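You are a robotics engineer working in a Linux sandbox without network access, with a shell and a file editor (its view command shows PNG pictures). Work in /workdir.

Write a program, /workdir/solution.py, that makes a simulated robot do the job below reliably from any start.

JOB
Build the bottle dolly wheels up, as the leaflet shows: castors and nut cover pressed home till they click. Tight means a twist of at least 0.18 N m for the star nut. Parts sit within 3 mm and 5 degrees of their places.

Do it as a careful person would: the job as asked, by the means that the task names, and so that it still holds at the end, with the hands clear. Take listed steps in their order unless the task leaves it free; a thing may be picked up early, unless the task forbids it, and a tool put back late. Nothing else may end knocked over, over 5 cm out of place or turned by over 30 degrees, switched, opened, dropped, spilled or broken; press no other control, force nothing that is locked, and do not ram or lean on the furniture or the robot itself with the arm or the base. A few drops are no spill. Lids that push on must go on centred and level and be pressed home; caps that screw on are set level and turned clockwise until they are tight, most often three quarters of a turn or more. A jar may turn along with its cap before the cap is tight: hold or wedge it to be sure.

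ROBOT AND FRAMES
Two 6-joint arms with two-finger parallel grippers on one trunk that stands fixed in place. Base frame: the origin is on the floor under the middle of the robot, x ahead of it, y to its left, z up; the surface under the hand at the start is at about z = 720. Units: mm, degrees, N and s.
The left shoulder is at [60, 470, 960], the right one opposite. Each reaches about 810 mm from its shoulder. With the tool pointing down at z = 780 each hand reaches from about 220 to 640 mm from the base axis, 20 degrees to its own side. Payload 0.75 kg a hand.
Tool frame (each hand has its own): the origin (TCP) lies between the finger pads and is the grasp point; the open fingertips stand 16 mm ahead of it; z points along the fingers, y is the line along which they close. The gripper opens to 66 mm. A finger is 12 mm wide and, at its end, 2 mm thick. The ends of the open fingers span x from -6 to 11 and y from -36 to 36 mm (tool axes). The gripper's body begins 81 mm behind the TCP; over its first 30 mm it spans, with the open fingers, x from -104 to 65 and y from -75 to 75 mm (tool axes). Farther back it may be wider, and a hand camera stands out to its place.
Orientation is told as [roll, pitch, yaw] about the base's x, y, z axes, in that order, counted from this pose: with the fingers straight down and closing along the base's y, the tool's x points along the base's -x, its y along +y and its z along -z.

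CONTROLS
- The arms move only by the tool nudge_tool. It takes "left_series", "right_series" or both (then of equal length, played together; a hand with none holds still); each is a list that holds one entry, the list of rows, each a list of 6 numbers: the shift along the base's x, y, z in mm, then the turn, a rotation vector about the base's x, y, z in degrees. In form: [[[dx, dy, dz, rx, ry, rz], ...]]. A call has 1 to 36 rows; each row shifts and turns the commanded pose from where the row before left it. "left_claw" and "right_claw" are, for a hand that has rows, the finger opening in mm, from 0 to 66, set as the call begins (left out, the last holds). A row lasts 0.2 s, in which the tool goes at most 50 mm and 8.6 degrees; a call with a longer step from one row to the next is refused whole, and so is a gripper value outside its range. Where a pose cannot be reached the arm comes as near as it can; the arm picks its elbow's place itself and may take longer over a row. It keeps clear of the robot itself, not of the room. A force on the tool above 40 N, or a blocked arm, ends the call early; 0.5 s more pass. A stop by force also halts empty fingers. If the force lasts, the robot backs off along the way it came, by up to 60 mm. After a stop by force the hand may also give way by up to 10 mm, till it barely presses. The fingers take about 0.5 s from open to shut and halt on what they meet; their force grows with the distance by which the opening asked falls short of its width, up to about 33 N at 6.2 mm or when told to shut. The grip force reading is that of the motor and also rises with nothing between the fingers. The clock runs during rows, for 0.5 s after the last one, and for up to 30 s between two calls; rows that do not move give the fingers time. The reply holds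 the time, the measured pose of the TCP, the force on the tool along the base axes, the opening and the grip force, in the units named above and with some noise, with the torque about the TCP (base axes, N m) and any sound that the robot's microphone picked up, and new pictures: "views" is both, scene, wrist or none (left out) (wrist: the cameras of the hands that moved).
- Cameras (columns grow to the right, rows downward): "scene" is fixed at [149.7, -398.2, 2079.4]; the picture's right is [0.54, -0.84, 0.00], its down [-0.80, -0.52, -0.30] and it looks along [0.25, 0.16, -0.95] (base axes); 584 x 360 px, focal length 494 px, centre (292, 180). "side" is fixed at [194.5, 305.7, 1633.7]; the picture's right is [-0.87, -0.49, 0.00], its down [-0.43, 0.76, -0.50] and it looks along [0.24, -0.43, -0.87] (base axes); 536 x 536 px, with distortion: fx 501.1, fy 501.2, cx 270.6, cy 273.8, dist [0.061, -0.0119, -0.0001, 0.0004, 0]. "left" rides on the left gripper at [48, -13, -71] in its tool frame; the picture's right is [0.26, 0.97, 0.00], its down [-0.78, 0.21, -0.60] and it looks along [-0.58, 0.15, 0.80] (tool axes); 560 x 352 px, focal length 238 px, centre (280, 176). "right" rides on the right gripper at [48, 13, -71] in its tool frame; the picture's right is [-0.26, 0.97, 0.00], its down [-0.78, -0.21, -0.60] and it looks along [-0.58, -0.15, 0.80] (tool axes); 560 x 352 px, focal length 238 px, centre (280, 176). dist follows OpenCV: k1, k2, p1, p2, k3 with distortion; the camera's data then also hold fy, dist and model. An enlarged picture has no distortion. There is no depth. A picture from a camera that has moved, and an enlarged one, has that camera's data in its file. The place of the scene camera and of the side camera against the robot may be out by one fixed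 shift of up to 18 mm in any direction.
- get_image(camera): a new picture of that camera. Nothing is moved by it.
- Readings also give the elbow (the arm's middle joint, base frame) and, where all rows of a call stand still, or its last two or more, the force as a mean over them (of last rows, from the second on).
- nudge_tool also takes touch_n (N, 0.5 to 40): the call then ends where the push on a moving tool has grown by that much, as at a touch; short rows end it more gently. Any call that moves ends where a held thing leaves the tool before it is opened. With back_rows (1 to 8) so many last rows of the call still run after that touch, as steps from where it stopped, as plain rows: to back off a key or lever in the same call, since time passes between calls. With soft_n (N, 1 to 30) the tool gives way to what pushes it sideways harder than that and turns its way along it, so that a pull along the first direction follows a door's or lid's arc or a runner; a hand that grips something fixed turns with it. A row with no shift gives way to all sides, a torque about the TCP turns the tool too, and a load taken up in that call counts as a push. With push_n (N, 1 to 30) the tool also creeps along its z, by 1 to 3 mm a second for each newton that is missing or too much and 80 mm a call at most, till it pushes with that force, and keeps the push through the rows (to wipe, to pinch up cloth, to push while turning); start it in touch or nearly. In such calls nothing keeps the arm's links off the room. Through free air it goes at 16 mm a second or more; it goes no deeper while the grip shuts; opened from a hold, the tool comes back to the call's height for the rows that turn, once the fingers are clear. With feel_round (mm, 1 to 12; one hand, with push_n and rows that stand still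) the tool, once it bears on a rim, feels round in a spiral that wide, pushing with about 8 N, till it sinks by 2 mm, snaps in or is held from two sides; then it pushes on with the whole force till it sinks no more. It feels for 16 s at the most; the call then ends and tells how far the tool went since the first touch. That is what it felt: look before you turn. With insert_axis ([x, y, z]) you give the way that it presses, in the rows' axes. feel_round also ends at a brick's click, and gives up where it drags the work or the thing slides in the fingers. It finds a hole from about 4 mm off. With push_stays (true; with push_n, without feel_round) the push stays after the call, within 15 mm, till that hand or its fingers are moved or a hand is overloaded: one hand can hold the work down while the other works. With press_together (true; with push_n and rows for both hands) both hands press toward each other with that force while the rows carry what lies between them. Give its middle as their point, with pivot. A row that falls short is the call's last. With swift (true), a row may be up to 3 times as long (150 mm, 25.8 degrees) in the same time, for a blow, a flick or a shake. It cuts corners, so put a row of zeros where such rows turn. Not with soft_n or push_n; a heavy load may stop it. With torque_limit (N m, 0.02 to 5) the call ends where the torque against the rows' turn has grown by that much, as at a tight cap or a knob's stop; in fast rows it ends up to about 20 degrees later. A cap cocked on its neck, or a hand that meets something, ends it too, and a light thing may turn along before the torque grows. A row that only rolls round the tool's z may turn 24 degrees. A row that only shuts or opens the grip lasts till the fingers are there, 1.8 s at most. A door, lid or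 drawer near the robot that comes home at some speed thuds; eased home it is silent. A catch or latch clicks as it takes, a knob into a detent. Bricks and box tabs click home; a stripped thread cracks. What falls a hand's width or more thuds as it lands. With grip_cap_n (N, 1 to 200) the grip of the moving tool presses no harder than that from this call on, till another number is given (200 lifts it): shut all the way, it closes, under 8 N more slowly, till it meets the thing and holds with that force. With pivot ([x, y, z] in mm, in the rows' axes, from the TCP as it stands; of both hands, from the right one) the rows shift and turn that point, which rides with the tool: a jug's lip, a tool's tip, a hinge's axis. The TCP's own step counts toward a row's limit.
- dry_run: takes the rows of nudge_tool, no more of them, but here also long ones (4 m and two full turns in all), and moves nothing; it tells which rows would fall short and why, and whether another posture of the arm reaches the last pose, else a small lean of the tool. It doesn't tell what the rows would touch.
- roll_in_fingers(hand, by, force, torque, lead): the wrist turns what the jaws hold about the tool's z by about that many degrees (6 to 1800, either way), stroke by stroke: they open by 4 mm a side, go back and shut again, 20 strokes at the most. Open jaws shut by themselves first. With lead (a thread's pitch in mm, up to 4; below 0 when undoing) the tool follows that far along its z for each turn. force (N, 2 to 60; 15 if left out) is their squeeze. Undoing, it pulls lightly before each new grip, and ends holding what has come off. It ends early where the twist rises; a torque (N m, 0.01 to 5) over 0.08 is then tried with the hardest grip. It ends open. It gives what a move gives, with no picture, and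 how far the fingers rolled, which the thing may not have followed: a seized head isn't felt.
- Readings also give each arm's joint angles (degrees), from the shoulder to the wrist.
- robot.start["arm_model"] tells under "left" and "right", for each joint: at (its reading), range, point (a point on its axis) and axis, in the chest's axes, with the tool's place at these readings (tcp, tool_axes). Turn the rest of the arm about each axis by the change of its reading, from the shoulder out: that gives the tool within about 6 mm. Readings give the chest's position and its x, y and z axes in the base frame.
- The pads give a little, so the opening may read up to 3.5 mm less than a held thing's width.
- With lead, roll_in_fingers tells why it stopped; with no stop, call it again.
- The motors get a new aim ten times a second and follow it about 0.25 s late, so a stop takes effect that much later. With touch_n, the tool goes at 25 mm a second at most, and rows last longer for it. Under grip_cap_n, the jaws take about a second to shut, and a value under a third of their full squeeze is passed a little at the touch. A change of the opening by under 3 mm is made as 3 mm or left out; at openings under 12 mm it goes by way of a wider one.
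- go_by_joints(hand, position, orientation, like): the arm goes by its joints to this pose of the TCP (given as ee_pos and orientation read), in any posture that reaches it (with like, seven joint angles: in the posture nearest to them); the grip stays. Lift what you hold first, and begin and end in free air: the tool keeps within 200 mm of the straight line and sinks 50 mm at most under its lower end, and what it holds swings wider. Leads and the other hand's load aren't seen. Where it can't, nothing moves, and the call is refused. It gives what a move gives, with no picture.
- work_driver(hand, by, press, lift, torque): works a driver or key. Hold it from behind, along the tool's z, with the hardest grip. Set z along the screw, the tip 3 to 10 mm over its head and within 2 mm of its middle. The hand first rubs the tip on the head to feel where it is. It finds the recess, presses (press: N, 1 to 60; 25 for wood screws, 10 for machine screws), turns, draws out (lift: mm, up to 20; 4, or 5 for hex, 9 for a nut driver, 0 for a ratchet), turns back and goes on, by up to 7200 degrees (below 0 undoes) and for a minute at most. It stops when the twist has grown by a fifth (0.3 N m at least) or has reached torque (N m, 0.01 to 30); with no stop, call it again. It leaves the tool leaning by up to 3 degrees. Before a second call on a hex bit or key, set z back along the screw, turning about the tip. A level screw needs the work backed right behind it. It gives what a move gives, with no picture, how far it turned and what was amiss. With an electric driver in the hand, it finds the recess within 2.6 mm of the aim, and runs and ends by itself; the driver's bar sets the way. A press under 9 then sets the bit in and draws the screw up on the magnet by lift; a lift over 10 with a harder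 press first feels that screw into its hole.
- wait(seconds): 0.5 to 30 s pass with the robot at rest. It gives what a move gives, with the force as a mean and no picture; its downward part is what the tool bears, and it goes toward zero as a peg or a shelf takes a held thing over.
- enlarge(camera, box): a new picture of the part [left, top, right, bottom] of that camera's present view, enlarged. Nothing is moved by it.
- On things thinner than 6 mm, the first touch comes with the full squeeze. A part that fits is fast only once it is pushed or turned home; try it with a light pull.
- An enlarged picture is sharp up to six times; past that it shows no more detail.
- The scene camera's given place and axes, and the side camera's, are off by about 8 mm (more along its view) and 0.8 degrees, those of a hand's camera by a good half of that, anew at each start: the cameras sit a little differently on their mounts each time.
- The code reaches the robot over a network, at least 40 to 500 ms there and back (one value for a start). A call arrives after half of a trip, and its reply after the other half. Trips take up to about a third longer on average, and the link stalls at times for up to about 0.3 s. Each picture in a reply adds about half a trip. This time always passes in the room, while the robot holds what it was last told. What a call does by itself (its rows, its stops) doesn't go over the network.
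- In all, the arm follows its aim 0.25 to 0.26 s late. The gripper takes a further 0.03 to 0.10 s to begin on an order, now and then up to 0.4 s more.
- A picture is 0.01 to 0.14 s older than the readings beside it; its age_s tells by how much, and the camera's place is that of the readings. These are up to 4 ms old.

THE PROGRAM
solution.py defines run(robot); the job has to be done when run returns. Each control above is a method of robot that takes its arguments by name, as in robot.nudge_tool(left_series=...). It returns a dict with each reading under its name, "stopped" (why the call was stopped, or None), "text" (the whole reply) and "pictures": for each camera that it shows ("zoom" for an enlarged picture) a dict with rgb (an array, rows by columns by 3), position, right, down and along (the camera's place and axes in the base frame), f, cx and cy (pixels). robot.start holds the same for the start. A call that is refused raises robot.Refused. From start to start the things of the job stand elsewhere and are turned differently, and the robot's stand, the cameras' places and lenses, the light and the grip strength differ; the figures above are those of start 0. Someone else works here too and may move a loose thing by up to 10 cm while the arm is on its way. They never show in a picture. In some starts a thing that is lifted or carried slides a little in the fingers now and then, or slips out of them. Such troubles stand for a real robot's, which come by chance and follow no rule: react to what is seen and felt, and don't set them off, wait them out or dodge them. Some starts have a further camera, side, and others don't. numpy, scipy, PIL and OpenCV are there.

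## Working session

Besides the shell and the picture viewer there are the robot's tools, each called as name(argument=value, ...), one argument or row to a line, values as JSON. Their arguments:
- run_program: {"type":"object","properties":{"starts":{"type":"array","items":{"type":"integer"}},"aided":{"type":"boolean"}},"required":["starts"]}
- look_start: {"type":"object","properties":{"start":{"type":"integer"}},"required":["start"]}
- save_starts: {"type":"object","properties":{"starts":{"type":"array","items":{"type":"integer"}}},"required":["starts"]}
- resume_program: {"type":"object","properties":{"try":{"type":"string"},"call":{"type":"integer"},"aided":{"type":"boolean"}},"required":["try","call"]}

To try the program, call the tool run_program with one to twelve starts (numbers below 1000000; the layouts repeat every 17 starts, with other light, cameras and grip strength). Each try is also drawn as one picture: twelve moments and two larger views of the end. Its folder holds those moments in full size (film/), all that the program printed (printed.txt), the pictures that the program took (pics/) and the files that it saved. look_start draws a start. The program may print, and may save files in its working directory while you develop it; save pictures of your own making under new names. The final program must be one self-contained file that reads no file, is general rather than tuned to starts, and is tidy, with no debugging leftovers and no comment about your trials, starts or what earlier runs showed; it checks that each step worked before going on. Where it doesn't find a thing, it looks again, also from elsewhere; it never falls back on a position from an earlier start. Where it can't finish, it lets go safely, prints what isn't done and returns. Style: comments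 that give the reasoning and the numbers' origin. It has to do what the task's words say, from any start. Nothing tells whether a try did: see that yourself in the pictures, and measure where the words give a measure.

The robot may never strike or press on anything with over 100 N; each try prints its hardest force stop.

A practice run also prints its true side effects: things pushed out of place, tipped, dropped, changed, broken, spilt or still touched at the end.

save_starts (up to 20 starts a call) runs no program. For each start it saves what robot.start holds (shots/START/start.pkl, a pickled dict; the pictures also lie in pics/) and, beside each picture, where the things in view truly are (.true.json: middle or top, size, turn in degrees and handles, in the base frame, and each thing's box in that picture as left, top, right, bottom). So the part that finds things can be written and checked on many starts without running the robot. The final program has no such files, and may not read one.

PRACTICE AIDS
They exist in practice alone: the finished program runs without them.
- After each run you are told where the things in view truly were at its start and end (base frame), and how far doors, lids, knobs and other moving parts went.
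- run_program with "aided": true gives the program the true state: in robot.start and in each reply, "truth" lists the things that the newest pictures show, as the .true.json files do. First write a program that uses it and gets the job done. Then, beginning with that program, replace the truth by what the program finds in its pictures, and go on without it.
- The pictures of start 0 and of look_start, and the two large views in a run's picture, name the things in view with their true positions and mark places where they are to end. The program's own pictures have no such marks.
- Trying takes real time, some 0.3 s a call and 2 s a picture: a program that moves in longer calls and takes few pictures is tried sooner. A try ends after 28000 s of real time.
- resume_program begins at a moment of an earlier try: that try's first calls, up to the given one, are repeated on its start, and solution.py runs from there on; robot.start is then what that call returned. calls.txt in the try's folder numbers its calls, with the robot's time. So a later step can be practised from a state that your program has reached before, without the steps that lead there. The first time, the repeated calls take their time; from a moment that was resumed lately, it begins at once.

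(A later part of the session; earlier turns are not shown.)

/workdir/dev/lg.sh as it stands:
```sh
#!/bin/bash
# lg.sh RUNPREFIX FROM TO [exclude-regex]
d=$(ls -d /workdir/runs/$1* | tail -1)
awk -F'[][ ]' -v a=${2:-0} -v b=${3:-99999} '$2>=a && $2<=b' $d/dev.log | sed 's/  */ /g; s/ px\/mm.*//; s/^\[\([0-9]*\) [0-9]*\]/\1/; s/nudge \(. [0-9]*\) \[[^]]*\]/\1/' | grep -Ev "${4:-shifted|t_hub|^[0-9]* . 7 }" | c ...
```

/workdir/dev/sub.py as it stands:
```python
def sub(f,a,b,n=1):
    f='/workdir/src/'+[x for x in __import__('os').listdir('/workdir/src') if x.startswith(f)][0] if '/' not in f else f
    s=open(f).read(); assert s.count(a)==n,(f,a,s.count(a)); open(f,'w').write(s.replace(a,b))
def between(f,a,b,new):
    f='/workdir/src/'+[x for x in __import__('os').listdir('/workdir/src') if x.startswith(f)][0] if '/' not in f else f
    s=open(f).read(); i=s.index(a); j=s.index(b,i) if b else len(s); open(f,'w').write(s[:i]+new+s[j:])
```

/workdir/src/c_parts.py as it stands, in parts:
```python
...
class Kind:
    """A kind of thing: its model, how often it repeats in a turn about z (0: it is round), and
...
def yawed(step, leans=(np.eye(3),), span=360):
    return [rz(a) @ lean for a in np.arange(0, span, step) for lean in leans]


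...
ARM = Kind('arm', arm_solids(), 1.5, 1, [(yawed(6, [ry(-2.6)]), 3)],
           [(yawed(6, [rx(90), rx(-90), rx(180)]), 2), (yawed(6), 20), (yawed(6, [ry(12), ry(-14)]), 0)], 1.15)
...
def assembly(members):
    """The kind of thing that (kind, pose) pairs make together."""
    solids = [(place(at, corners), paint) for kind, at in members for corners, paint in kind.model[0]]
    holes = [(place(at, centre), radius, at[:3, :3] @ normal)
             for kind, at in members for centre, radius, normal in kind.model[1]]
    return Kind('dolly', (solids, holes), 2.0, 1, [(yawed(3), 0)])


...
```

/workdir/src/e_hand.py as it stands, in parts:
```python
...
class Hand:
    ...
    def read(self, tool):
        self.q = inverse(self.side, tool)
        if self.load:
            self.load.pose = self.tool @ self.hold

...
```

```bash
cd /workdir; cat > /tmp/p3.py <<'E'
exec(open('/workdir/dev/sub.py').read())
# twins
sub('c', """    \"\"\"The kind of thing that (kind, pose) pairs make together.\"\"\"
""", """    \"\"\"The kind of thing that (kind, pose) pairs make together. With all its arms on, only a castor
    tells one of them from the next, which is too little for a fit to go by.\"\"\"
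""")
sub('c', """    return Kind('dolly', (solids, holes), 2.0, 1, [(yawed(3), 0)])
""", """    repeats = 5 if sum(kind is ARM for kind, _ in members) == 5 else 1
    return Kind('dolly', (solids, holes), 2.0, repeats, [(yawed(3, span=360 / repeats), 0)])
""")
E
python3 /tmp/p3.py; grep -n "repeats" src/*.py
```

```text
src/a_geom.py:100:def nearest_turn(where, like, repeats):
src/a_geom.py:104:    return where @ pose(axes=rz(turn - wrap(turn, 360 / repeats) if repeats else turn))
src/c_parts.py:81:    """A kind of thing: its model, how often it repeats in a turn about z (0: it is round), and
src/c_parts.py:84:    def __init__(self, name, model, spacing, repeats, usual, rare=(), crispness=1.0):
src/c_parts.py:85:        self.name, self.model, self.repeats = name, model, repeats
src/c_parts.py:92:        return nearest_turn(where, like, self.repeats)
src/c_parts.py:122:    repeats = 5 if sum(kind is ARM for kind, _ in members) == 5 else 1
src/c_parts.py:123:    return Kind('dolly', (solids, holes), 2.0, repeats, [(yawed(3, span=360 / repeats), 0)])
src/e_hand.py:236:        them. But the same run-up gives the same miss; so the hand repeats its run-up, aiming off
src/j_dolly.py:35:        return where if like is None or seat.kind.repeats == 1 else nearest_turn(where, like, 0)
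src/k_job.py:92:        turns = (0,) if seat.kind.repeats == 1 else np.arange(0, 360, 30)
src/k_job.py:148:            turns = (0,) if seat.kind.repeats == 1 else range(0, 360, 30)
src/k_job.py:364:        targets = self.target(seat) @ pose(axes=rz((0,) if seat.kind.repeats == 1 else np.arange(0, 360, 5)))
```

```bash
cd /workdir; sed -i 's/\[(yawed(3, span=360 \/ repeats), 0)\])/[(yawed(3), 0)])/' src/c_parts.py; W=130 dev/lg.sh 056_start158 98 245 'shifted|t_hub|lined|t_|mis | [lr] 8 ' | grep -v "^[0-9]* [lr] " | head -70
```

```text
98 fit#42 arm e0.77 w0.63 c0.99 s0.95 [384.5 192. 735. ] yaw -72.6 tilt 2.6
99 fit#43 arm e0.79 w0.64 c0.99 s1.00 [330.7 175.2 735. ] yaw -72.6 tilt 2.6
100 fit#44 arm e0.70 w0.61 c0.99 s0.93 [438.4 208.8 735.1] yaw -72.6 tilt 2.6
101 fit#45 arm e0.77 w0.60 c0.98 s0.92 [546.1 242.6 735.1] yaw -72.5 tilt 2.6
101 STEP g arm 5 [(n 9s cpu 2s
101 CHECKPOINT g arm 5 [(n 101
101 > grasp left
103 fit#46 arm e0.78 w0.68 c0.99 s0.82 [548. 239.9 735.8] yaw -72.4 tilt 3.1
104 fit#47 tray e0.74 w0.72 c0.99 s0.26 [439.8 207.7 726.4] yaw 17.7 tilt 0.0
104 fit#48 arm e0.84 w0.79 c0.99 s0.63 [493.8 223.1 735.7] yaw -72.3 tilt 4.0
106 fit#49 arm e0.82 w0.76 c1.00 s0.83 [547.9 239.4 736.1] yaw -72.6 tilt 2.4
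112 fit#50 arm e0.80 w0.76 c1.00 s0.55 [544.5 240. 770.2] yaw -72.4 tilt 1.7
112 > take_aim left arm
114 fit#51 arm e0.79 w0.74 c0.90 s0.54 [331.4 -17.7 808.9] yaw 95.4 tilt 0.5
122 fit#53 arm e0.79 w0.75 c0.93 s0.55 [434.2 40.6 762.9] yaw 95.6 tilt 0.5
127 fit#55 arm e0.79 w0.77 c0.93 s0.52 [434.7 38.4 765.3] yaw 95.5 tilt 0.1
130 fit#57 arm e0.79 w0.76 c0.92 s0.53 [434.6 38.9 747.5] yaw 95.5 tilt 0.0
131 ENTER arm [-1.5 0. ] True [-0.35 1.19 13.05 0.04 -0.03 0.07]
133 > slide left
137 > confirm left arm arm
138 fit#59 arm e0.72 w0.70 c0.98 s0.82 [436.5 34.3 738.6] yaw 90.0 tilt 1.3
139 SEATED arm False [ 0.54 1.01 4.53 1.28 0.18 -1.4 ]
141 fit#61 arm e0.76 w0.74 c0.99 s0.95 [436.5 33.8 738.6] yaw 90.2 tilt 0.7
142 SEATED arm False [ 0.76 1.45 5.08 0.56 0.48 -1.25]
142 SETBACK lost track of the arm
142 > find_again arm
144 fit#63 arm e0.75 w0.71 c0.99 s0.94 [436.8 34.2 738.4] yaw 90.3 tilt 0.2
144 fit#64 arm e0.76 w0.71 c0.99 s0.94 [436.8 34.2 738.4] yaw 90.3 tilt 0.2
144 fit#65 arm e0.75 w0.72 c0.99 s0.94 [436.8 34.2 738.6] yaw 90.3 tilt 0.9
145 fit#66 tray e0.00 w0.00 c0.00 s0.00 [0. 0. 5.5] yaw 0.0 tilt 0.0
145 fit#67 hub e0.83 w0.78 c0.95 s0.54 [438.2 -55.5 745.5] yaw 19.7 tilt 0.7
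145 > grasp left
147 fit#68 arm e0.76 w0.72 c0.99 s0.96 [436.4 34. 738.6] yaw 90.2 tilt 0.4
148 fit#69 tray e0.00 w0.00 c0.00 s0.00 [0. 0. 5.5] yaw 0.0 tilt 0.0
148 fit#70 hub e0.83 w0.78 c0.97 s0.51 [437.7 -55.7 745.4] yaw 19.8 tilt 0.7
150 fit#71 arm e0.77 w0.73 c0.97 s0.79 [436.4 33.9 738.4] yaw 90.2 tilt 1.5
157 > slide left
161 > confirm left arm arm
162 fit#72 arm e0.75 w0.72 c0.97 s0.79 [438.7 35.2 735.3] yaw 88.1 tilt 1.6
163 SEATED arm True [ 1.33 1.44 0.89 -0.48 -1.51 -1.41]
163 STEP add arm 1 161s cpu 3s
163 CHECKPOINT add arm 1 163
163 > grasp left
165 fit#74 arm e0.78 w0.70 c0.97 s0.85 [494.5 225.3 737.8] yaw -72.7 tilt 4.2
166 fit#75 tray e0.67 w0.63 c0.98 s0.30 [440.6 208.9 726.6] yaw 17.5 tilt 0.1
166 fit#76 arm e0.77 w0.75 c0.98 s0.89 [440.8 208.1 736.7] yaw -72.4 tilt 4.2
168 fit#77 arm e0.78 w0.70 c0.99 s0.78 [493.9 224.1 736.3] yaw -72.7 tilt 2.5
174 fit#78 arm e0.79 w0.76 c1.00 s0.56 [491.2 226.2 770.3] yaw -73.0 tilt 1.6
174 > take_aim left arm
176 fit#79 arm e0.75 w0.74 c1.00 s0.54 [425.9 17.6 846.3] yaw 161.4 tilt 0.1
182 fit#82 arm e0.74 w0.73 c1.00 s0.54 [352.2 -25.7 762.8] yaw 161.1 tilt 0.5
185 fit#85 arm e0.76 w0.76 c0.99 s0.54 [353. -23.9 760.7] yaw 161.0 tilt 0.3
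188 fit#88 arm e0.78 w0.77 c1.00 s0.55 [352.7 -22.7 745.2] yaw 160.9 tilt 0.1
189 ENTER arm [-1.5 0. ] True [-0.93 0.47 10.98 0.12 -0.04 0.09]
190 > slide left
194 > confirm left arm arm
195 fit#91 arm e0.79 w0.72 c0.98 s0.76 [432.4 32.6 733.9] yaw 89.7 tilt 1.3
196 SEATED arm True [ 0.93 0.91 -0.16 -1.25 -0.25 -1.35]
196 STEP add arm 2 94s cpu 2s
196 CHECKPOINT add arm 2 196
196 > grasp left
198 fit#94 arm e0.80 w0.70 c0.98 s0.88 [440.2 212.5 737.4] yaw -73.2 tilt 3.5
199 fit#95 tray e0.74 w0.67 c0.97 s0.32 [439.5 213.9 727.7] yaw 16.9 tilt 0.1
199 fit#96 arm e0.79 w0.79 c1.00 s0.41 [386.8 195. 734.6] yaw -73.2 tilt 2.8
201 fit#97 arm e0.79 w0.67 c0.99 s0.75 [439.8 211.7 735.4] yaw -73.4 tilt 2.4
208 fit#98 arm e0.74 w0.70 c1.00 s0.48 [437. 214.1 771. ] yaw -73.1 tilt 1.9
208 > swing_dolly
209 > grasp right
211 fit#99 dolly e0.80 w0.72 c0.95 s0.83 [446.7 -6.2 745. ] yaw -53.4 tilt 0.1
214 fit#100 dolly e0.87 w0.84 c0.88 s0.66 [446.8 -6.2 746.2] yaw -53.5 tilt 0.3
```

```bash
cd /workdir; ls src dev runs | head -80; wc -l src/*.py
```

```text
dev:
base0.py
build.py
castorobs.pkl
ds1.py
ds2.py
ex1.py
fit0.py
fits.py
hd1.py
hd10.py
hd11.py
hd12.py
hd13.py
hd14.py
hd2.py
hd3.py
hd4.py
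hd5.py
hd6.py
hd7.py
hd8.py
hd9.py
held.pkl
heldarm.pkl
hooks.py
hubobs.pkl
hubobs2.pkl
kin0.py
lg.sh
logmont.py
lu.py
lu2.py
m1.py
m10.py
m11.py
m2.py
m3.py
m4.py
m5.py
m6.py
m7.py
m8.py
m9.py
mock.py
mockall.sh
mont.py
off.py
plan.py
rl.py
rl2.py
s1.py
sub.py
t1.py
t10.py
t11.py
t12.py
t13.py
t14.py
t15.py
t16.py
t17.py
t18.py
t19.py
t2.py
t20.py
t21.py
t22.py
t23.py
t24.py
t25.py
t26.py
t27.py
t28.py
t29.py
t3.py
t30.py
t4.py
t5.py
t6.py
   122 src/a_geom.py
   141 src/b_shape.py
   145 src/c_parts.py
   296 src/d_vision.py
   291 src/e_hand.py
   122 src/f_bench.py
   248 src/g_look.py
   118 src/h_calibrate.py
   315 src/i_handle.py
   246 src/j_dolly.py
   445 src/k_job.py
  2489 total
```

```bash
cd /workdir; cat src/k_job.py
```

```text
# ---------------------------------------------------------------------------------------------
# The job, in the leaflet's order. Each step starts from whatever state it finds, so that it can
# simply be called again after a setback.
# ---------------------------------------------------------------------------------------------

PARTS = {ARM: 5, PLATE: 1, NUT: 1, COVER: 1, CASTOR: 5}
PITCH = 2.5  # of the stud's thread, as measured
TIGHT = 0.27  # N m: half as much again as the task asks, for the error of the reading


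class Job(Builder):
    def __init__(self, robot):
        super().__init__(robot)
        # An arm enters between the hub's wedges, whose tops are 21.4 above the slot's floor; it may
        # hang 2.5 lower than it seems. The nut sinks by only 1.5 before its thread holds it up, so it
        # has to be well centred instead.
        self.seats = [Seat(ARM, self.hub, pose(axes=rz(72 * k)) @ pose([ARM_RADIUS, 0, 0]), 24, 16.5,
                           point=(-46.2, 0, 5.2), give=0.7) for k in range(5)]
        self.seats += [Seat(PLATE, self.hub, pose(DECK * UP), 24, 19.8),
                       Seat(NUT, self.hub, pose((DECK + 15) * UP), 9, 10, slack=1.7)]
        self.vacated = []  # places in the tray that arms have left
        self.threaded = False  # whether the nut may be fast on the stud

    def free(self, kind):
        return [seat for seat in self.seats if seat.kind is kind and not seat.part]

    def take_stock(self):
        """Finds the castor tray with its parts, and the arm tray. The arms wait for the left hand."""
        self.search(RACK, 1, [(430, -380, 170)])
        self.search(TRAY, 1, [(430, 230, 170)])
        rack = self.all(RACK)[0]
        for kind in (PLATE, NUT, COVER):
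            self.search(kind, 1, [(*rack.centre[:2], 140)])
        # Fallen castors have rolled round the block.
        self.search(CASTOR, 5, [(*place(rack.pose, (x, y, 0))[:2], 115) for x in (160, -60) for y in (110, -110)])
        self.floor = TABLE
        self.place_wall()

    def place_wall(self):
        """The leaflet stands behind the castor tray and whatever lies beyond it."""
        rack, = self.all(RACK)
        far = max(place(inv(rack.pose) @ t.pose, t.shape.hull)[:, 0].max() for t in [rack] + self.all(CASTOR))
        self.wall = rack.pose @ pose([far + 12, 60, 0])

    def find_again(self, thing):
        """Finds a thing that was dropped or moved. Someone else moves a thing by 10 cm at the most."""
        near = [(*thing.centre[:2], 130)]
        if thing is self.dolly:
            others = [t for t in self.things if t is not thing]
            self.things = list(others)
            try:
                self.search(thing.kind, 1, near)
                thing.pose = thing.kind.nearest_twin(self.things[-1].pose, thing.pose)
            finally:
                self.things = others + [thing]
            return
        hand = min((h for h in (self.left, self.right) if not h.load), key=lambda h: np.linalg.norm(h.tool[:3, 3] - thing.centre))
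        for seat in self.free(thing.kind):  # it may have fallen onto its seat
            if np.linalg.norm(self.misfit(thing, seat)[:2]) < 12:
                thing.pose = self.target(seat, thing.pose)
                thing.stray = True
                if self.inspect(hand, thing, thorough=True):
                    return
        if thing in self.things:
            self.things.remove(thing)
        known = self.all(thing.kind)
        self.search(thing.kind, PARTS[thing.kind] - len(self.mounted(thing.kind)), near)
        for found in self.all(thing.kind):
            found.stray |= found not in known

    def site_hub(self, turn=None):
        """Moves the bare hub to the best spot, with this turn or with any."""
        hand, hub, spot = self.right, self.dolly, self.best_spot()
        if turn is None and not hand.load and np.linalg.norm(spot - hub.pose[:3, 3]) < 12:
            return
        turns = range(-60, 61, 15) if turn is None else wrap(turn, 72) + np.array([0, -72, 72])
        self.move(hand, [hub], BY_STUD, [pose(spot, rz(heading(hub.pose[:3, 0]) + t)) for t in turns])
        if not self.inspect(hand, hub):
            raise Lost(hub)

    def bearing(self, hand, seat):
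        """How far round the dolly a seat is from facing a hand's shoulder."""
        centre = self.dolly.pose[:3, 3]
        return wrap(heading(self.target(seat)[:3, 3] - centre) - heading(SHOULDERS[hand.side] - centre))

    def effort(self, hand, seat, grips, frame):
        """How strained a hand is at a seat when the dolly has the pose frame: with its load, or
        else with the best of these grips."""
        tools, costs = (inv(hand.hold)[None], 0) if hand.load else (grips.tools, grips.costs)
        turns = (0,) if seat.kind.repeats == 1 else np.arange(0, 360, 30)
        ends = frame @ seat.bearer.pose @ seat.at @ pose(axes=rz(turns))[:, None] @ tools
        # It is cramped by the robot's deck on the one side, and by the leaflet on the other.
        leaflet = (inv(self.wall @ pose(axes=ry(WALL_LEAN))) @ ends)[..., 0, :] @ np.c_[PALM.hull, [1] * len(PALM.hull)].T
        cramped = (np.maximum(260 - ends[..., 0, 3], 0) + 2 * np.maximum(leaflet.max(-1) + 15, 0)) / 8
        return np.min(hand.strain(ends) + hand.strain(shifted(ends, 50 * UP)) + cramped + costs)

    def swing_dolly(self, turn):
        """Slides the dolly to its best spot and turns it by up to this much. It is taken by an arm
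        or, if none is in reach, by the stud, which may slip in the fingers."""
        dolly = self.dolly
        by_arm = Grips(30, 44, [(arm.pose @ tool, cost) for arm in self.mounted(ARM)
                                for tool, cost in zip(BY_WAIST.tools, BY_WAIST.costs)])
        for grips, most in [(by_arm, 108), (by_arm, 72), (BY_STUD, 108), (by_arm, 36)]:
            if grips is BY_STUD and self.mounted(PLATE):
                continue
            goal = pose(self.best_spot(), rz(np.clip(turn, -most, most)) @ dolly.pose[:3, :3])
            choices = [(self.choose(hand, dolly, grips, [goal]), hand) for hand in (self.left, self.right) if not hand.load]
            for _, hand in sorted((c for c in choices if c[0]), key=lambda c: c[0][0]):
                self.park(self.other(hand))
                self.grasp(hand, [dolly], grips, [goal])
                hand.load = None
                self.slide(hand, goal, 2 if grips is BY_STUD else -2)
                self.let_go(hand)
                if not self.inspect(hand, dolly):
                    raise Lost(dolly)
                return
        raise Setback('the dolly cannot be turned')

    def offer(self, hand, kind, grips):
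        """The free seat that a hand can best fill. The dolly is moved if there is none, or if it has
        got so near to other things that an arm might come to lie on them."""
        seats = self.free(kind)
        for seat in seats:
            if any(self.engaged(thing, seat) for thing in self.all(kind)):
                return seat
        for attempt in range(5):
            efforts = [self.effort(hand, seat, grips, self.dolly.pose) for seat in seats]
            spot, axes = self.best_spot(), self.dolly.pose[:3, :3]
            least, turn = min((abs(turn) / 150 + self.effort(hand, seat, grips, pose(spot, rz(turn) @ axes)), turn)
                              for turn in range(-180, 180, 6) for seat in seats)
            crowded = kind is ARM and self.leeway(self.dolly.pose[:3, 3]) < min(self.leeway(spot), 10) - 6
            if min(efforts) < max(1.4, least + 0.5) and (attempt or not crowded):
                return seats[np.argmin(efforts + np.abs([self.bearing(hand, seat) for seat in seats]) / 1000)]
            if self.mounted(ARM):
                self.swing_dolly(turn)
            else:
                self.site_hub(turn)
        raise Setback(f'no seat for the {kind.name} is in reach')

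    def fetch(self, hand, seat, grips, things=None):
        """Gets a part for a seat into the fingers. One that is part way onto its seat is taken
        where it is."""
        if not hand.load:
            self.park(self.other(hand))
            things = [t for t in self.all(seat.kind) if self.engaged(t, seat)] or things or self.all(seat.kind)
            turns = (0,) if seat.kind.repeats == 1 else range(0, 360, 30)
            self.grasp(hand, things, grips, [self.target(seat) @ pose(axes=rz(turn)) for turn in turns])
            if not self.engaged(hand.load, seat):
                self.vacated += [hand.load.pose] * (seat.kind is ARM)
                self.lift(hand)

    def bring_nearer(self, hand):
        """Moves an arm that is too far off for a proper grip to a place that another has left."""
        places = [where for where in self.vacated if self.vacant(ARM.shape, where, hand.load)]
        if not places:
            raise Setback('no arm is in reach')
        self.move(hand, self.all(ARM), ANYHOW, places[:2])

    def lay_arm(self):
        """Lays an arm on its peg, and with it turns the hub so that the next slot is in reach."""
        hand = self.left
        if hand.load and hand.grips is ANYHOW:
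            self.bring_nearer(hand)
        seat = self.offer(hand, ARM, BY_SIDES)
        try:
            self.fetch(hand, seat, BY_SIDES)
        except NoGrip:
            self.bring_nearer(hand)
            self.fetch(hand, seat, BY_SIDES)
        arm, seat = hand.load, self.offer(hand, ARM, BY_SIDES)
        self.insert(hand, seat, self.target(seat), short=1.5)
        self.lower(hand, seat)
        turns = [self.bearing(hand, other) for other in self.free(ARM) if other is not seat]
        turn = min(turns, key=abs) if turns else 0
        spot, grip = self.best_spot(), inv(self.dolly.pose) @ hand.tool
        goals = [pose(spot, rz(np.clip(turn, -rest, rest) - turn) @ self.dolly.pose[:3, :3]) for rest in range(36, 110, 6)]
        for goal in [goal for goal in goals if hand.strain(goal @ grip) < 1.5][:1]:
            self.slide(hand, goal)
        self.let_go(hand)
        self.confirm(hand, arm, seat)
        self.seats.append(Seat(CASTOR, seat.part, pose([SOCKET_X, 0, DECK - STEM]), STEM + 2, STEM - 4.5, 6.5))

    def lay_plate(self):
        hand = self.right
        seat = self.offer(hand, PLATE, BY_BOSS)
        if not hand.load:
            # The plate will hide the hub, which is then known only by the arms. These have shifted on
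            # their pegs as the dolly was turned.
            self.park(self.left)
            self.survey(hand)
        self.fetch(hand, seat, BY_BOSS)
        plate = hand.load
        self.insert(hand, seat, self.handiest(hand, seat))
        self.lower(hand, seat)
        self.let_go(hand)
        self.confirm(hand, plate, seat)

    def twist(self, hand, seat, span, push):
        """Turns the held nut clockwise by up to span, lets go, and returns whether it got tight. The
        hand bears down, so that friction holds the dolly. A nut that runs free reads up to 0.19 N m, the
        wrist's friction. Once it is down the torque grows by 0.03 N m a degree, and at 0.5 N m the dolly
        turns along or the nut is squeezed out of the fingers; so the last steps are small."""
        axis, tool, height = self.target(seat)[:3, 3], hand.tool, self.misfit(hand.load, seat)[2]
        angle, torques, twists = 0, [0.15], np.zeros(1)
        try:
            while angle < span:
                step = 6 if twists[-1] > 0.12 else 10 if height - PITCH * angle / 360 < 1.6 else 40
                angles = np.linspace(angle, min(angle + step, span), 2 + step // 10)
                path = [shifted(turned(tool, -a * UP, axis), -PITCH * a / 360 * UP) for a in angles]
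                hand.check(hand.press(path, push + 4 * np.sum(twists[-3:] > 0.12), pace=20))
                angle, torques = angles[-1], torques + [hand.moment[2]]
                twists = np.array(torques) - min(np.median(torques), 0.15)
                if max(twists[-2:].min(), twists[-1] - 0.08) > TIGHT:
                    return True
            return False
        finally:
            if hand.load:
                self.let_go(hand, 25)

    def screw_nut(self):
        hand, (nut,), (seat,) = self.right, self.all(NUT), self.free(NUT)
        if self.threaded:  # lifting the nut would lift the dolly, so looks have to show that it is loose
            self.survey(hand)
            if not self.inspect(hand, nut):
                raise Lost(nut)
            self.threaded = np.linalg.norm(self.misfit(nut, seat)[:2]) < 6
        if not self.threaded:
            # A nut that lay near the robot is held aslant. Its thread is only started that way.
            self.fetch(hand, self.offer(hand, NUT, UPRIGHT), BY_FLANGE)
            self.insert(hand, seat, self.handiest(hand, seat, -140))
            self.threaded = True
            self.twist(hand, seat, 60, 9)
        for stroke in range(7):  # it takes three turns, and the wrist makes nearly one at a time
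            rolls = hand.joints(nut.pose @ UPRIGHT.tools)[:, 5]
            wound_back = UPRIGHT.only(zip(UPRIGHT.tools, np.abs(rolls + 155) / 20))
            self.grasp(hand, [nut], wound_back)
            self.measure_hold(hand)
            if not self.sight(hand, seat):
                self.let_go(hand)
                raise Lost(self.dolly)
            off = self.misfit(nut, seat)
            if np.linalg.norm(off[:2]) > 6 or stroke > 1 and off[2] > 6:  # two strokes take it from 8 to 3.5
                self.threaded = False
                self.let_go(hand)
                raise Setback('the star nut has not caught the thread')
            if self.twist(hand, seat, 160 - hand.q[5], 16):
                self.confirm(hand, nut, seat)
                self.seats.append(Seat(COVER, seat.part, pose(14.5 * UP), 6.5, 4.3, slack=2.5))
                return
        raise Setback('the star nut does not get tight')

    def snap_in(self, hand, seat):
        """Puts the load on its seat and presses it home: in the fingers or, if it slides in them, from
        above. The click tells that it is home."""
        part, tips = hand.load, ON_TOP[seat.kind]
        self.insert(hand, seat, self.handiest(hand, seat))
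        self.bear_on(hand, seat, inv(hand.hold))
        if not hand.clicked:
            hand.relax()
            self.measure_hold(hand)
            if not self.sight(hand, seat) or np.linalg.norm(self.misfit(part, seat)[:2]) > max(seat.slack, 5):
                self.lift(hand, 25)
                raise Setback(f'the {part.kind.name} has missed its seat')
            self.let_go(hand)
            part.pose = shifted(self.target(seat, part.pose), seat.entered / 2 * UP)
            if not self.inspect(hand, part) or not self.sight(hand, seat):
                raise Lost(part)
            choice = self.engaged(part, seat) and self.choose(hand, part, tips)
            if choice:
                self.reach_for(hand, part, tips, choice[1])
                hand.shift(-TIP_GAP * UP, pace=2.5)
                self.bear_on(hand, seat, backed(choice[1], -TIP_GAP))
        if hand.clicked:
            self.count_in(part, seat, self.target(seat, part.pose))
        self.let_go(hand)
        if not seat.part:
            raise Setback(f'the {part.kind.name} does not click')

    def fit_cover(self):
        hand = self.right
        seat = self.offer(hand, COVER, UPRIGHT)
        try:
            self.fetch(hand, seat, BY_RIM)
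        except NoGrip:
            self.drag(hand, *self.all(COVER), BY_RIM)
            self.fetch(hand, seat, BY_RIM)
        self.snap_in(hand, seat)

    def clearings(self, hand, thing):
        """Spots where a hand can get at a thing from all sides, the best first. For the left hand they
        are in the arm tray; for the right hand on the castors' block or in the other half of that tray."""
        if hand is self.left:
            tray, spots = self.all(TRAY)[0], box(range(-100, 101, 25), (-45, 0, 45), (TRAY_FLOOR,))
        else:
            tray, spots = self.all(RACK)[0], box((-50, -75, -100, 72), (-45, 0, 45), (TRAY_FLOOR,))
            spots[spots[:, 0] > 0, 2] = BLOCK_TOP
        costs, spots = np.abs(spots[:, 1]) / 5, place(tray.pose, spots)
        costs += np.abs(spots[:, 0] - 390) / 2
        for other in self.all(CASTOR):
            costs += (other is not thing) * 3 * np.maximum(95 - np.linalg.norm(spots - other.centre, axis=1), 0)
        return list(spots[np.argsort(costs)])

    def rests(self, hand, castor, grips):
        """Poses for a castor in the open. It can rest on an ear, on its back, or on its wheel and stem;
        the two nearest of these attitudes are offered. Held by its wheel it has to go on an ear, as
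        its fork would else hang down."""
        spot, rests = self.clearings(hand, castor)[0], [rx(90), rx(-90)] + [ry(-94), ry(65)] * (grips is not BY_WHEEL)
        rests.sort(key=lambda rest: -rest[2] @ castor.pose[2, :3])
        return [pose(spot - [*(axes @ castor.shape.centre)[:2], (castor.shape.hull @ axes[2]).min()], axes)
                for axes in yawed(30, rests[:2])]

    def urgency(self, castor):
        """First comes a castor that is part way into its socket. Next comes one that stands outside
        the block's holes, as it topples when the tray is jolted."""
        holes = place(self.all(RACK)[0].pose, [centre for centre, _, _ in RACK.model[1]])
        loose = castor.tilt < 30 and np.linalg.norm((holes - castor.pose[:3, 3])[:, :2], axis=1).min() > 15
        return 100 if any(self.engaged(castor, seat) for seat in self.free(CASTOR)) else 6 * loose

    def underfoot(self, castor):
        """Whether a castor has fallen so near the dolly that each is in the other's way."""
        return castor.tilt > 30 and np.linalg.norm((castor.centre - self.dolly.centre)[:2]) < DOLLY_RADIUS + 50

    def next_castor(self):
        """The castor that is the least trouble, the hand that picks it up, its grips, and where it is
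        to be laid first, if anywhere. One that lies is taken by its stem and passed to the other hand;
        if its stem is hard to get at, or it has fallen by the dolly, it is first moved into the open."""
        options = []
        for hand, castor in itertools.product((self.left, self.right), self.all(CASTOR)):
            for grips, trouble in [(BY_EARS, 0), (BY_STEM, 6)] + [(grips, 11) for grips in ROUGH]:
                trouble -= self.urgency(castor)
                if trouble < min((option[0] for option in options), default=np.inf):
                    in_the_way = castor.stray and self.underfoot(castor)
                    rests = self.rests(hand, castor, grips) if grips in ROUGH or in_the_way else None
                    choice = self.choose(hand, castor, grips, rests)
                    if choice:
                        options.append((choice[0] + trouble, castor, hand, grips, rests))
        if options:
            return min(options, key=lambda option: option[0])[1:]
        # One may have rolled beyond the place assumed for the leaflet, or behind the dolly's castors.
        self.place_wall()
        for castor in filter(self.underfoot, self.all(CASTOR)):
            castor.stray = True
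            self.swing_dolly(24)
        raise NoGrip('no castor can be gripped as it lies')

    def fit_castor(self):
        holder = next((hand for hand in (self.left, self.right) if hand.load), None)
        castor, hand, grips, rests = (holder.load, holder, holder.grips, None) if holder else self.next_castor()
        if rests or grips in ROUGH:
            self.move(hand, [castor], grips, rests or self.rests(hand, castor, grips))
            castor.stray, grips = False, BY_STEM
        fitter = hand if grips is BY_EARS else self.other(hand)
        seat = self.offer(fitter, CASTOR, self.usable(hand, castor, grips) if grips is BY_EARS and not holder else BY_EARS)
        if grips is BY_STEM:
            self.pick_up(hand, [castor], grips)
            self.hand_over(hand, BY_EARS, self.target(seat))
        self.fetch(fitter, seat, BY_EARS, [castor])
        self.snap_in(fitter, self.offer(fitter, CASTOR, BY_EARS))

    def handiest(self, hand, seat, roll=0):
        """A seat's pose; for a round part, turned so that the wrist is nearest to a roll."""
        targets = self.target(seat) @ pose(axes=rz((0,) if seat.kind.repeats == 1 else np.arange(0, 360, 5)))
        tools = targets @ inv(hand.hold)
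        return targets[np.argmin(hand.strain(tools) + np.abs(hand.joints(tools)[:, 5] - roll) / 100)]

    def persist(self, step, *arguments):
        """Tries a step till it works, finding again whatever gets lost on the way. A load with which
        it has failed twice is put down, to be taken afresh."""
        lost, failures = [], 0
        for attempts_left in range(9, -1, -1):
            try:
                while lost:
                    self.find_again(lost[-1])
                    lost.pop()
                if failures == 2:
                    failures = 0
                    self.withdraw(self.left if self.left.load else self.right)
                return step(*arguments)
            except (Setback, self.robot.Refused) as setback:
                if not attempts_left:
                    raise
                if not isinstance(setback, Lost):
                    failures = failures + 1 if self.left.load or self.right.load else 0
                elif setback.thing not in lost:
                    lost.append(setback.thing)

    def add(self, kind, count):
        """Fits one more part of a kind, unless so many are on already."""
        steps = {ARM: self.lay_arm, PLATE: self.lay_plate, NUT: self.screw_nut, COVER: self.fit_cover,
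                 CASTOR: self.fit_castor}
        if len(self.mounted(kind)) < count:
            steps[kind]()

    def work(self):
        self.persist(self.calibrate, self.right)
        self.persist(self.take_stock)
        self.persist(self.site_hub)
        self.persist(self.calibrate, self.left)
        self.persist(self.search, ARM, 5, [(*self.all(TRAY)[0].centre[:2], 140)])
        for kind, count in PARTS.items():
            for k in range(count):
                self.persist(self.add, kind, k + 1)

    def withdraw(self, hand):
        """Leaves a load on its seat or in a tray, and takes the hand out of the way."""
        thing = hand.load
        if thing and any(self.engaged(thing, seat) for seat in self.free(thing.kind)):
            self.let_go(hand)
        elif thing:
            source = np.array([*thing.source[:2, 3], place(thing.source, thing.shape.hull)[:, 2].min()])
            spots = [source] if thing is self.dolly else self.clearings(hand, thing) + [source]
            if thing.kind is CASTOR:  # it cannot stand by itself, and needs room to topple
                spots = [spot for spot in spots if spot[2] < TABLE + BLOCK_TOP / 2][:1]
            turns = yawed(30, [rot(swing(hand.tool[:3, 2], -UP)) @ thing.pose[:3, :3]]) + [thing.source[:3, :3]]
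            targets = [pose(spot - [0, 0, (thing.shape.hull @ axes[2]).min()], axes) for spot in spots for axes in turns]
            self.put_down(hand, [where for where in targets if self.vacant(thing.shape, where, thing)])
        self.park(hand)

    def clear_off(self, hand):
        """Frees a hand at the end. A load for which no place is found is lowered till it touches."""
        try:
            self.withdraw(hand)
        except (Setback, self.robot.Refused):
            if hand.load:
                hand.shift((TABLE - place(hand.load.pose, hand.load.shape.hull)[:, 2].min()) * UP, touch_n=10)
                self.let_go(hand)
            self.park(hand)


def run(robot):
    job = Job(robot)
    try:
        job.work()
    except Exception as trouble:  # whatever it was, the hands have to let go safely
        print('Cannot finish:', trouble)
    for hand in (job.left, job.right):
        try:
            job.clear_off(hand)
        except (Setback, robot.Refused) as setback:
            print(f'The {hand.side} hand stays where it is:', setback)
    missing = [f'{count - len(job.mounted(kind))} x {kind.name}' for kind, count in PARTS.items()
               if len(job.mounted(kind)) < count]
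    print('Not fitted: ' + ', '.join(missing) if missing else 'The dolly is built.')
```

```bash
cd /workdir; cat src/g_look.py
```

```text
# ---------------------------------------------------------------------------------------------
# Looking for things: first with the scene camera, then closely with a hand's.
# ---------------------------------------------------------------------------------------------

# The tool's turns that are tried for a look. What lies ahead on the tool's axis shows between the
# fingertips.
VIEW_AXES = np.array([rz(yaw) @ ry(lean) @ rx(roll) @ DOWN_AXES for yaw in range(-180, 180, 15)
                      for lean in range(-48, 37, 12) for roll in range(-30, 31, 15)])
# Doubts about a pose, along and about the base's axes: of a thing that may lie anyhow, and of one
# that stands flat.
LOOSE, STANDING = np.array([10, 10, 6, 10, 10, 15.0]), np.array([10, 10, 3, 1, 1, 15.0])
# Squares (x, y, reach) that cover the table as far as the hands can get.
FIELD = [(x, y, 135) for y in (-530, -260, 10, 280) for x in (340, 610)]
# The share of a thing's edges that must be in view to find it, to tell for sure whether it is at a
# known pose, and to follow it from there.
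LEAST_SEEN, GOOD_VIEW, GLIMPSE = 0.25, 0.14, 0.008


def convincing(sighting, least_seen=LEAST_SEEN, bar=0.78):
    """Right fits bear out some 75 % of the edges, wrong ones 55 % at the most."""
    return sighting.edges + sighting.colour / 4 > bar and sighting.colour > 0.3 and sighting.seen > least_seen


class Lookout(Bench):
    def __init__(self, robot):
        super().__init__(robot)
        self.lens = dict(robot.start['pictures']['scene'])
        self.scene = camera_pose(self.lens)

    def overhead(self, points):
        """A picture from the scene camera, enlarged about these points."""
        data = enlarged(self.robot, 'scene', self.lens, self.scene, points)
        hands = [part for hand in (self.left, self.right) for part in hand.body(hand.q) + hand.fingers()]
        return Picture(data, self.scene, hands + [(ROBOT_DECK, pose())])

    def in_the_way(self, picture, centre, radius, subject=None):
        """The known things that may hide some of a ball from the camera, and the other hand."""
        eye = picture.pose[:3, 3]
        farther = max(self.left, self.right, key=lambda hand: np.linalg.norm((hand.tool @ hand.mount)[:3, 3] - eye))
        return [(shape, where) for shape, where in [(t.shape, t.pose) for t in self.things if t is not subject]
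                + farther.fingers() + farther.body(farther.q) + [(ROBOT_DECK, pose())]
                if np.linalg.norm(np.cross(place(where, shape.centre) - centre, unit(eye - centre))) < shape.radius + radius]

    def vacant(self, shape, where, subject=None):
        """Whether a shape could be there, without being in the table or in a known thing."""
        core = place(where, thinned(shape.skin - 2 * shape.skin_normals, 200))
        near = [t for t in self.things if t is not subject and t.kind not in (TRAY, RACK)
                and np.linalg.norm(t.centre - place(where, shape.centre)) < t.shape.radius + shape.radius]
        return (core[:, 2].min() > TABLE - 6
                and all(np.mean(t.shape.depth(place(inv(t.pose), core)) > 0) < 0.15 for t in near))

    def explained(self, picture, point):
        """Whether what the picture shows at a point is a known part, before or behind it."""
        eye = picture.pose[:3, 3]
        beyond = point + 60 * unit(point - eye)
        return any(t.shape.hides(place(inv(t.pose), eye), place(inv(t.pose), [beyond]))[0]
                   for t in self.things if t.kind not in (TRAY, RACK))

    def examine(self, picture, shape, guesses, spread, subject=None, capture=4.0, free=False, least_seen=LEAST_SEEN):
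        """The best fit from some guessed poses; with free, of those clear of all other things."""
        def best_of(starts, spread, best):
            for where in starts:
                view = picture.behind(self.in_the_way(picture, place(where, shape.centre), shape.radius, subject))
                sighting = fit(view, shape, where, spread, capture=capture)
                if (sighting.score > best.score and sighting.seen > least_seen
                        and (not free or self.vacant(shape, sighting.pose, subject))):
                    best = sighting
            return best

        found = best_of(guesses, spread, Sighting(pose()))
        if shape is CASTOR.shape and subject not in (self.left.load, self.right.load) and place(found.pose, AXLE)[2] > TABLE + 51:
            # Only an upright castor has its wheel so high. From above the wheel hides the fork, which
            # alone would tell that.
            upright = [pose(place(found.pose, AXLE), rz(heading(found.pose[:3, 1]) + turn)) @ pose(-AXLE) for turn in (-90, 90)]
            upright = best_of(upright, np.minimum(spread, STANDING), Sighting(pose()))
            found = upright if upright.score > found.score - 0.02 else found
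        if shape is ARM.shape and free and found.edges > 0.4:
            # Only its ends tell which way round an arm lies, and which way up.
            found = best_of([found.pose @ turned(pose(), 180 * axis, (0, 0, 16.1)) for axis in np.eye(3)], spread, found)
        return found

    def doubt(self, picture, kind, stances):
        """The scene camera is too far off to tell a thing's height, or a slight tilt."""
        loose = kind is CASTOR or any(s[2, 2] < 0.99 for s in stances)
        distant = [1, 1, 0.1, 1, 1, 1] if loose else [1, 1, 0.1, 0.05, 0.05, 1]
        return (LOOSE if loose else STANDING) * (distant if picture.pose is self.scene else 1)

    def identify(self, picture, thing, reach, stances):
        """Searches round a thing's place for it, in all these stances."""
        shape, spread, guesses = thing.shape, self.doubt(picture, thing.kind, stances), []
        capture = [6, 6, 6, 20, 20, 20 if shape.radius < 50 else 5]  # from how far off a fit gets there
        for _, where in sweep(picture, shape, stances, thing.centre, reach, 3)[:200]:
            apart = (offset(where, guess, shape.centre) for guess in guesses)
            if (len(guesses) < 8 and all(np.linalg.norm(a / capture) > 1 for a in apart)
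                    and self.vacant(shape, where, thing)):
                guesses.append(where)
        best = self.examine(picture, shape, guesses, spread, thing, free=True)
        for _ in range(3 * (spread[3] > 1)):  # a fair fit may lie beside a good one
            if 0.42 < best.edges < 0.68:
                guesses = [moved(best.pose, np.r_[0, 0, 0, turn], shape.centre)
                           for turn in np.vstack([np.eye(3), -np.eye(3)]) * 14]
                best = max(best, self.examine(picture, shape, guesses, spread, thing, free=True),
                           key=lambda s: s.score)
        return best

    def recognise(self, picture, thing, reach, rare):
        """Rare stances come last, as some have so few edges that they fit too easily."""
        best = self.identify(picture, thing, reach, thing.kind.usual)
        if rare and thing.kind.rare and not convincing(best):
            best = max(best, self.identify(picture, thing, reach, thing.kind.rare), key=lambda s: s.score)
        return best

    def spot(self, eye, kind, square, wanted, rare=False):
        """Up to so many new things of a kind in a square (x, y, reach), in pictures from an eye.
        A wide picture only proposes places; a close picture of each decides."""
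        centre, reach = np.array([*square[:2], TABLE + 20]), square[2]
        around = reach + kind.shape.radius
        picture = eye(centre + box((-around, around), (-around, around), (0,)))
        found, tried, stances = [], [], kind.usual + kind.rare * rare
        few = stances if len(stances) < 200 else stances[:24] + stances[24::5]
        for score, where in sweep(picture, kind.shape, few, centre, reach, wanted + 3):
            thing = Thing(kind, where)
            if score < 0.4 or len(found) == wanted or len(tried) == wanted + 4:
                break
            if (thing.centre[0] > 180 and all(np.linalg.norm(thing.centre - t) > 25 for t in tried)
                    and self.vacant(kind.shape, where) and not self.explained(picture, thing.centre)):
                tried.append(thing.centre)
                sighting = self.recognise(eye(thing.surround(30)), thing, 25, rare)
                if convincing(sighting, 0.45):
                    thing.pose = sighting.pose
                    found.append(thing)
                    self.things.append(thing)
        return found

    def locate(self, hand, thing, thorough=False):
        """Corrects a thing's pose from where the hand is, and returns whether it was found. It
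        is expected at its last place, but it may have turned, or someone may have moved it by up
        to 10 cm. A small share of something as big as the dolly is enough to follow it."""
        if thing is self.other(hand).load:
            return self.locate_held(hand, thing)
        kind, picture, guess = thing.kind, hand.picture(thing.surround(15)), thing.at_rest
        spread = LOOSE if thing.tilt > 5 else STANDING
        least_seen = LEAST_SEEN if thing.shape.radius < 80 else 0.08
        best = self.examine(picture, thing.shape, [guess], spread, thing, least_seen=least_seen)
        as_it_lay = [turned(guess, turn * UP, thing.centre) for turn in range(-36, 37, 6)]
        for reach, anyhow in ((20, False), (20, True), (110, True)):
            if convincing(best, least_seen) and not (thorough and reach == 20):
                break
            picture = picture if reach == 20 else hand.picture(thing.surround(reach))
            found = (self.recognise(picture, thing, reach, thorough and reach == 20) if anyhow
                     else self.identify(picture, thing, reach, as_it_lay))
            best = max(best, found, key=lambda s: s.score)
        if convincing(best, least_seen):
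            thing.pose = kind.nearest_twin(best.pose, thing.pose)
        return convincing(best, least_seen)

    def locate_held(self, hand, castor):
        """Finds a castor that the other hand holds by its stem. It may have drooped and rolled
        between the pads, and their own camera sees next to nothing of it."""
        holder, stem = self.other(hand), place(castor.pose, STEM / 3 * UP)
        picture = hand.picture(np.vstack([castor.surround(15) + side * 25 * UP for side in (1, -1)]))
        for droops, rolls in ((range(-20, 21, 10), (0,)), (range(-45, 46, 15), range(-50, 51, 25))):
            guesses = [turned(castor.pose @ pose(axes=rz(roll)), droop * holder.tool[:3, 1], stem)
                       for droop in droops for roll in rolls]
            sighting = self.examine(picture, castor.shape, guesses, (7, 7, 7, 5, 5, 5), castor, 6)
            if convincing(sighting):
                castor.pose, holder.hold = sighting.pose, inv(holder.tool) @ sighting.pose
                return True
        return False

    def locate_neighbours(self, hand, thing, correction):
        """Corrects the poses of what the fingers have to miss when they go for a thing. They may
        need the same correction as the thing itself did."""
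        picture = hand.picture(thing.surround(70))
        for other in self.things:
            if other is not thing and other.shape.distance(place(inv(other.pose), [thing.centre]), 70) < 70:
                tray = other.kind in (TRAY, RACK)
                guesses = [other.at_rest]
                if 2 < np.linalg.norm(correction) < 20:
                    guesses.append(shifted(other.at_rest, correction))
                spread = (4, 4, 1, 0.1, 0.1, 1) if tray else (3,) * 6
                sighting = self.examine(picture, other.shape, guesses, spread, other, least_seen=0.12 if tray else LEAST_SEEN)
                if convincing(sighting) or tray and sighting.edges > 0.5:
                    other.pose = sighting.pose
                if tray:  # its height counts only against the thing, which stands in it or beside it
                    inside = (np.abs(place(inv(other.pose), thing.centre)) < other.shape.hull.max(0))[:2].all()
                    error = place(thing.pose, thing.shape.hull)[:, 2].min() - inside * TRAY_FLOOR - other.pose[2, 3]
                    other.pose = shifted(other.pose, (abs(error) < 7) * error * UP)

    def inspect(self, hand, thing, thorough=False):
        """Goes to look at a thing, if need be from two sides, and returns whether it was found."""
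        first, before = None, thing.centre
        for _ in range(2):
            self.view(hand, thing.centre, 60 + 0.7 * thing.shape.radius, first)
            if self.locate(hand, thing, thorough):
                self.locate_neighbours(hand, thing, (thing.centre - before) * [1, 1, 0])
                return True
            first = hand.q
        return False

    def nearer_hand(self, point):
        return self.left if point[1] > 0 and self.left.calibrated else self.right

    def search(self, kind, wanted, likely):
        """Looks for things of a kind till so many are known: in the likely squares and then all
        over the table, with the scene camera and then with the hands' cameras."""
        everywhere = sorted(FIELD, key=lambda square: np.hypot(*np.subtract(square[:2], likely[0][:2])))
        for squares, by_hand in itertools.product((likely, everywhere), (False, True)):
            for square in squares:
                missing = wanted - len(self.all(kind))
                if missing <= 0:
                    return
                hand = self.nearer_hand(square)
                if by_hand:
                    self.park(self.other(hand))
                    try:
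                        self.view(hand, np.array([*square[:2], TABLE]), 300)
                    except Setback:
                        continue
                else:
                    self.park(self.left, self.right)
                self.spot(hand.picture if by_hand else self.overhead, kind, square, missing, by_hand or squares is everywhere)
        if len(self.all(kind)) < wanted:
            raise Setback(f'a {kind.name} is nowhere in sight')

    def viewpoints(self, hand, point, back):
        """Postures for a look at a point from about back mm ahead of the fingers, the best first:
        steep, unstrained, near at hand, and with nothing in the line of sight."""
        backs = np.repeat([back, 1.5 * back, 2.2 * back], len(VIEW_AXES))
        axes = np.tile(VIEW_AXES, (3, 1, 1))
        # The free view spans 30 degrees, from along the tool's axis to the fingertips.
        aside = hand.mount[0, 3] - np.tan(np.radians(15)) * (backs - hand.mount[2, 3])
        tools = pose(point - backs[:, None] * axes[:, :, 2] - aside[:, None] * axes[:, :, 0], axes)
        postures, eyes = hand.joints(tools), (tools @ hand.mount)[:, :3, 3]
        costs = (hand.strain(tools) + (angle_between(eyes - point, UP) / 25) ** 2
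                 + 0.4 * travel_time(postures, hand.q) + 3 * (backs / back - 1))
        for k in cheapest(costs, 300):
            if self.room(hand, postures[k], 66) >= ROOM:
                yield postures[k]

    def view(self, hand, point, back, unlike=None):
        """Takes a hand where it sees a point, from another side than from the posture unlike."""
        for q in self.viewpoints(hand, point, back):
            if unlike is None or angle_between(*((hand.tool_at(p) @ hand.mount)[:3, 3] - point for p in (q, unlike))) > 20:
                return self.go(hand, q, 2, None if hand.load else 66)
        raise Setback(f'the {hand.side} hand cannot get a view')
```

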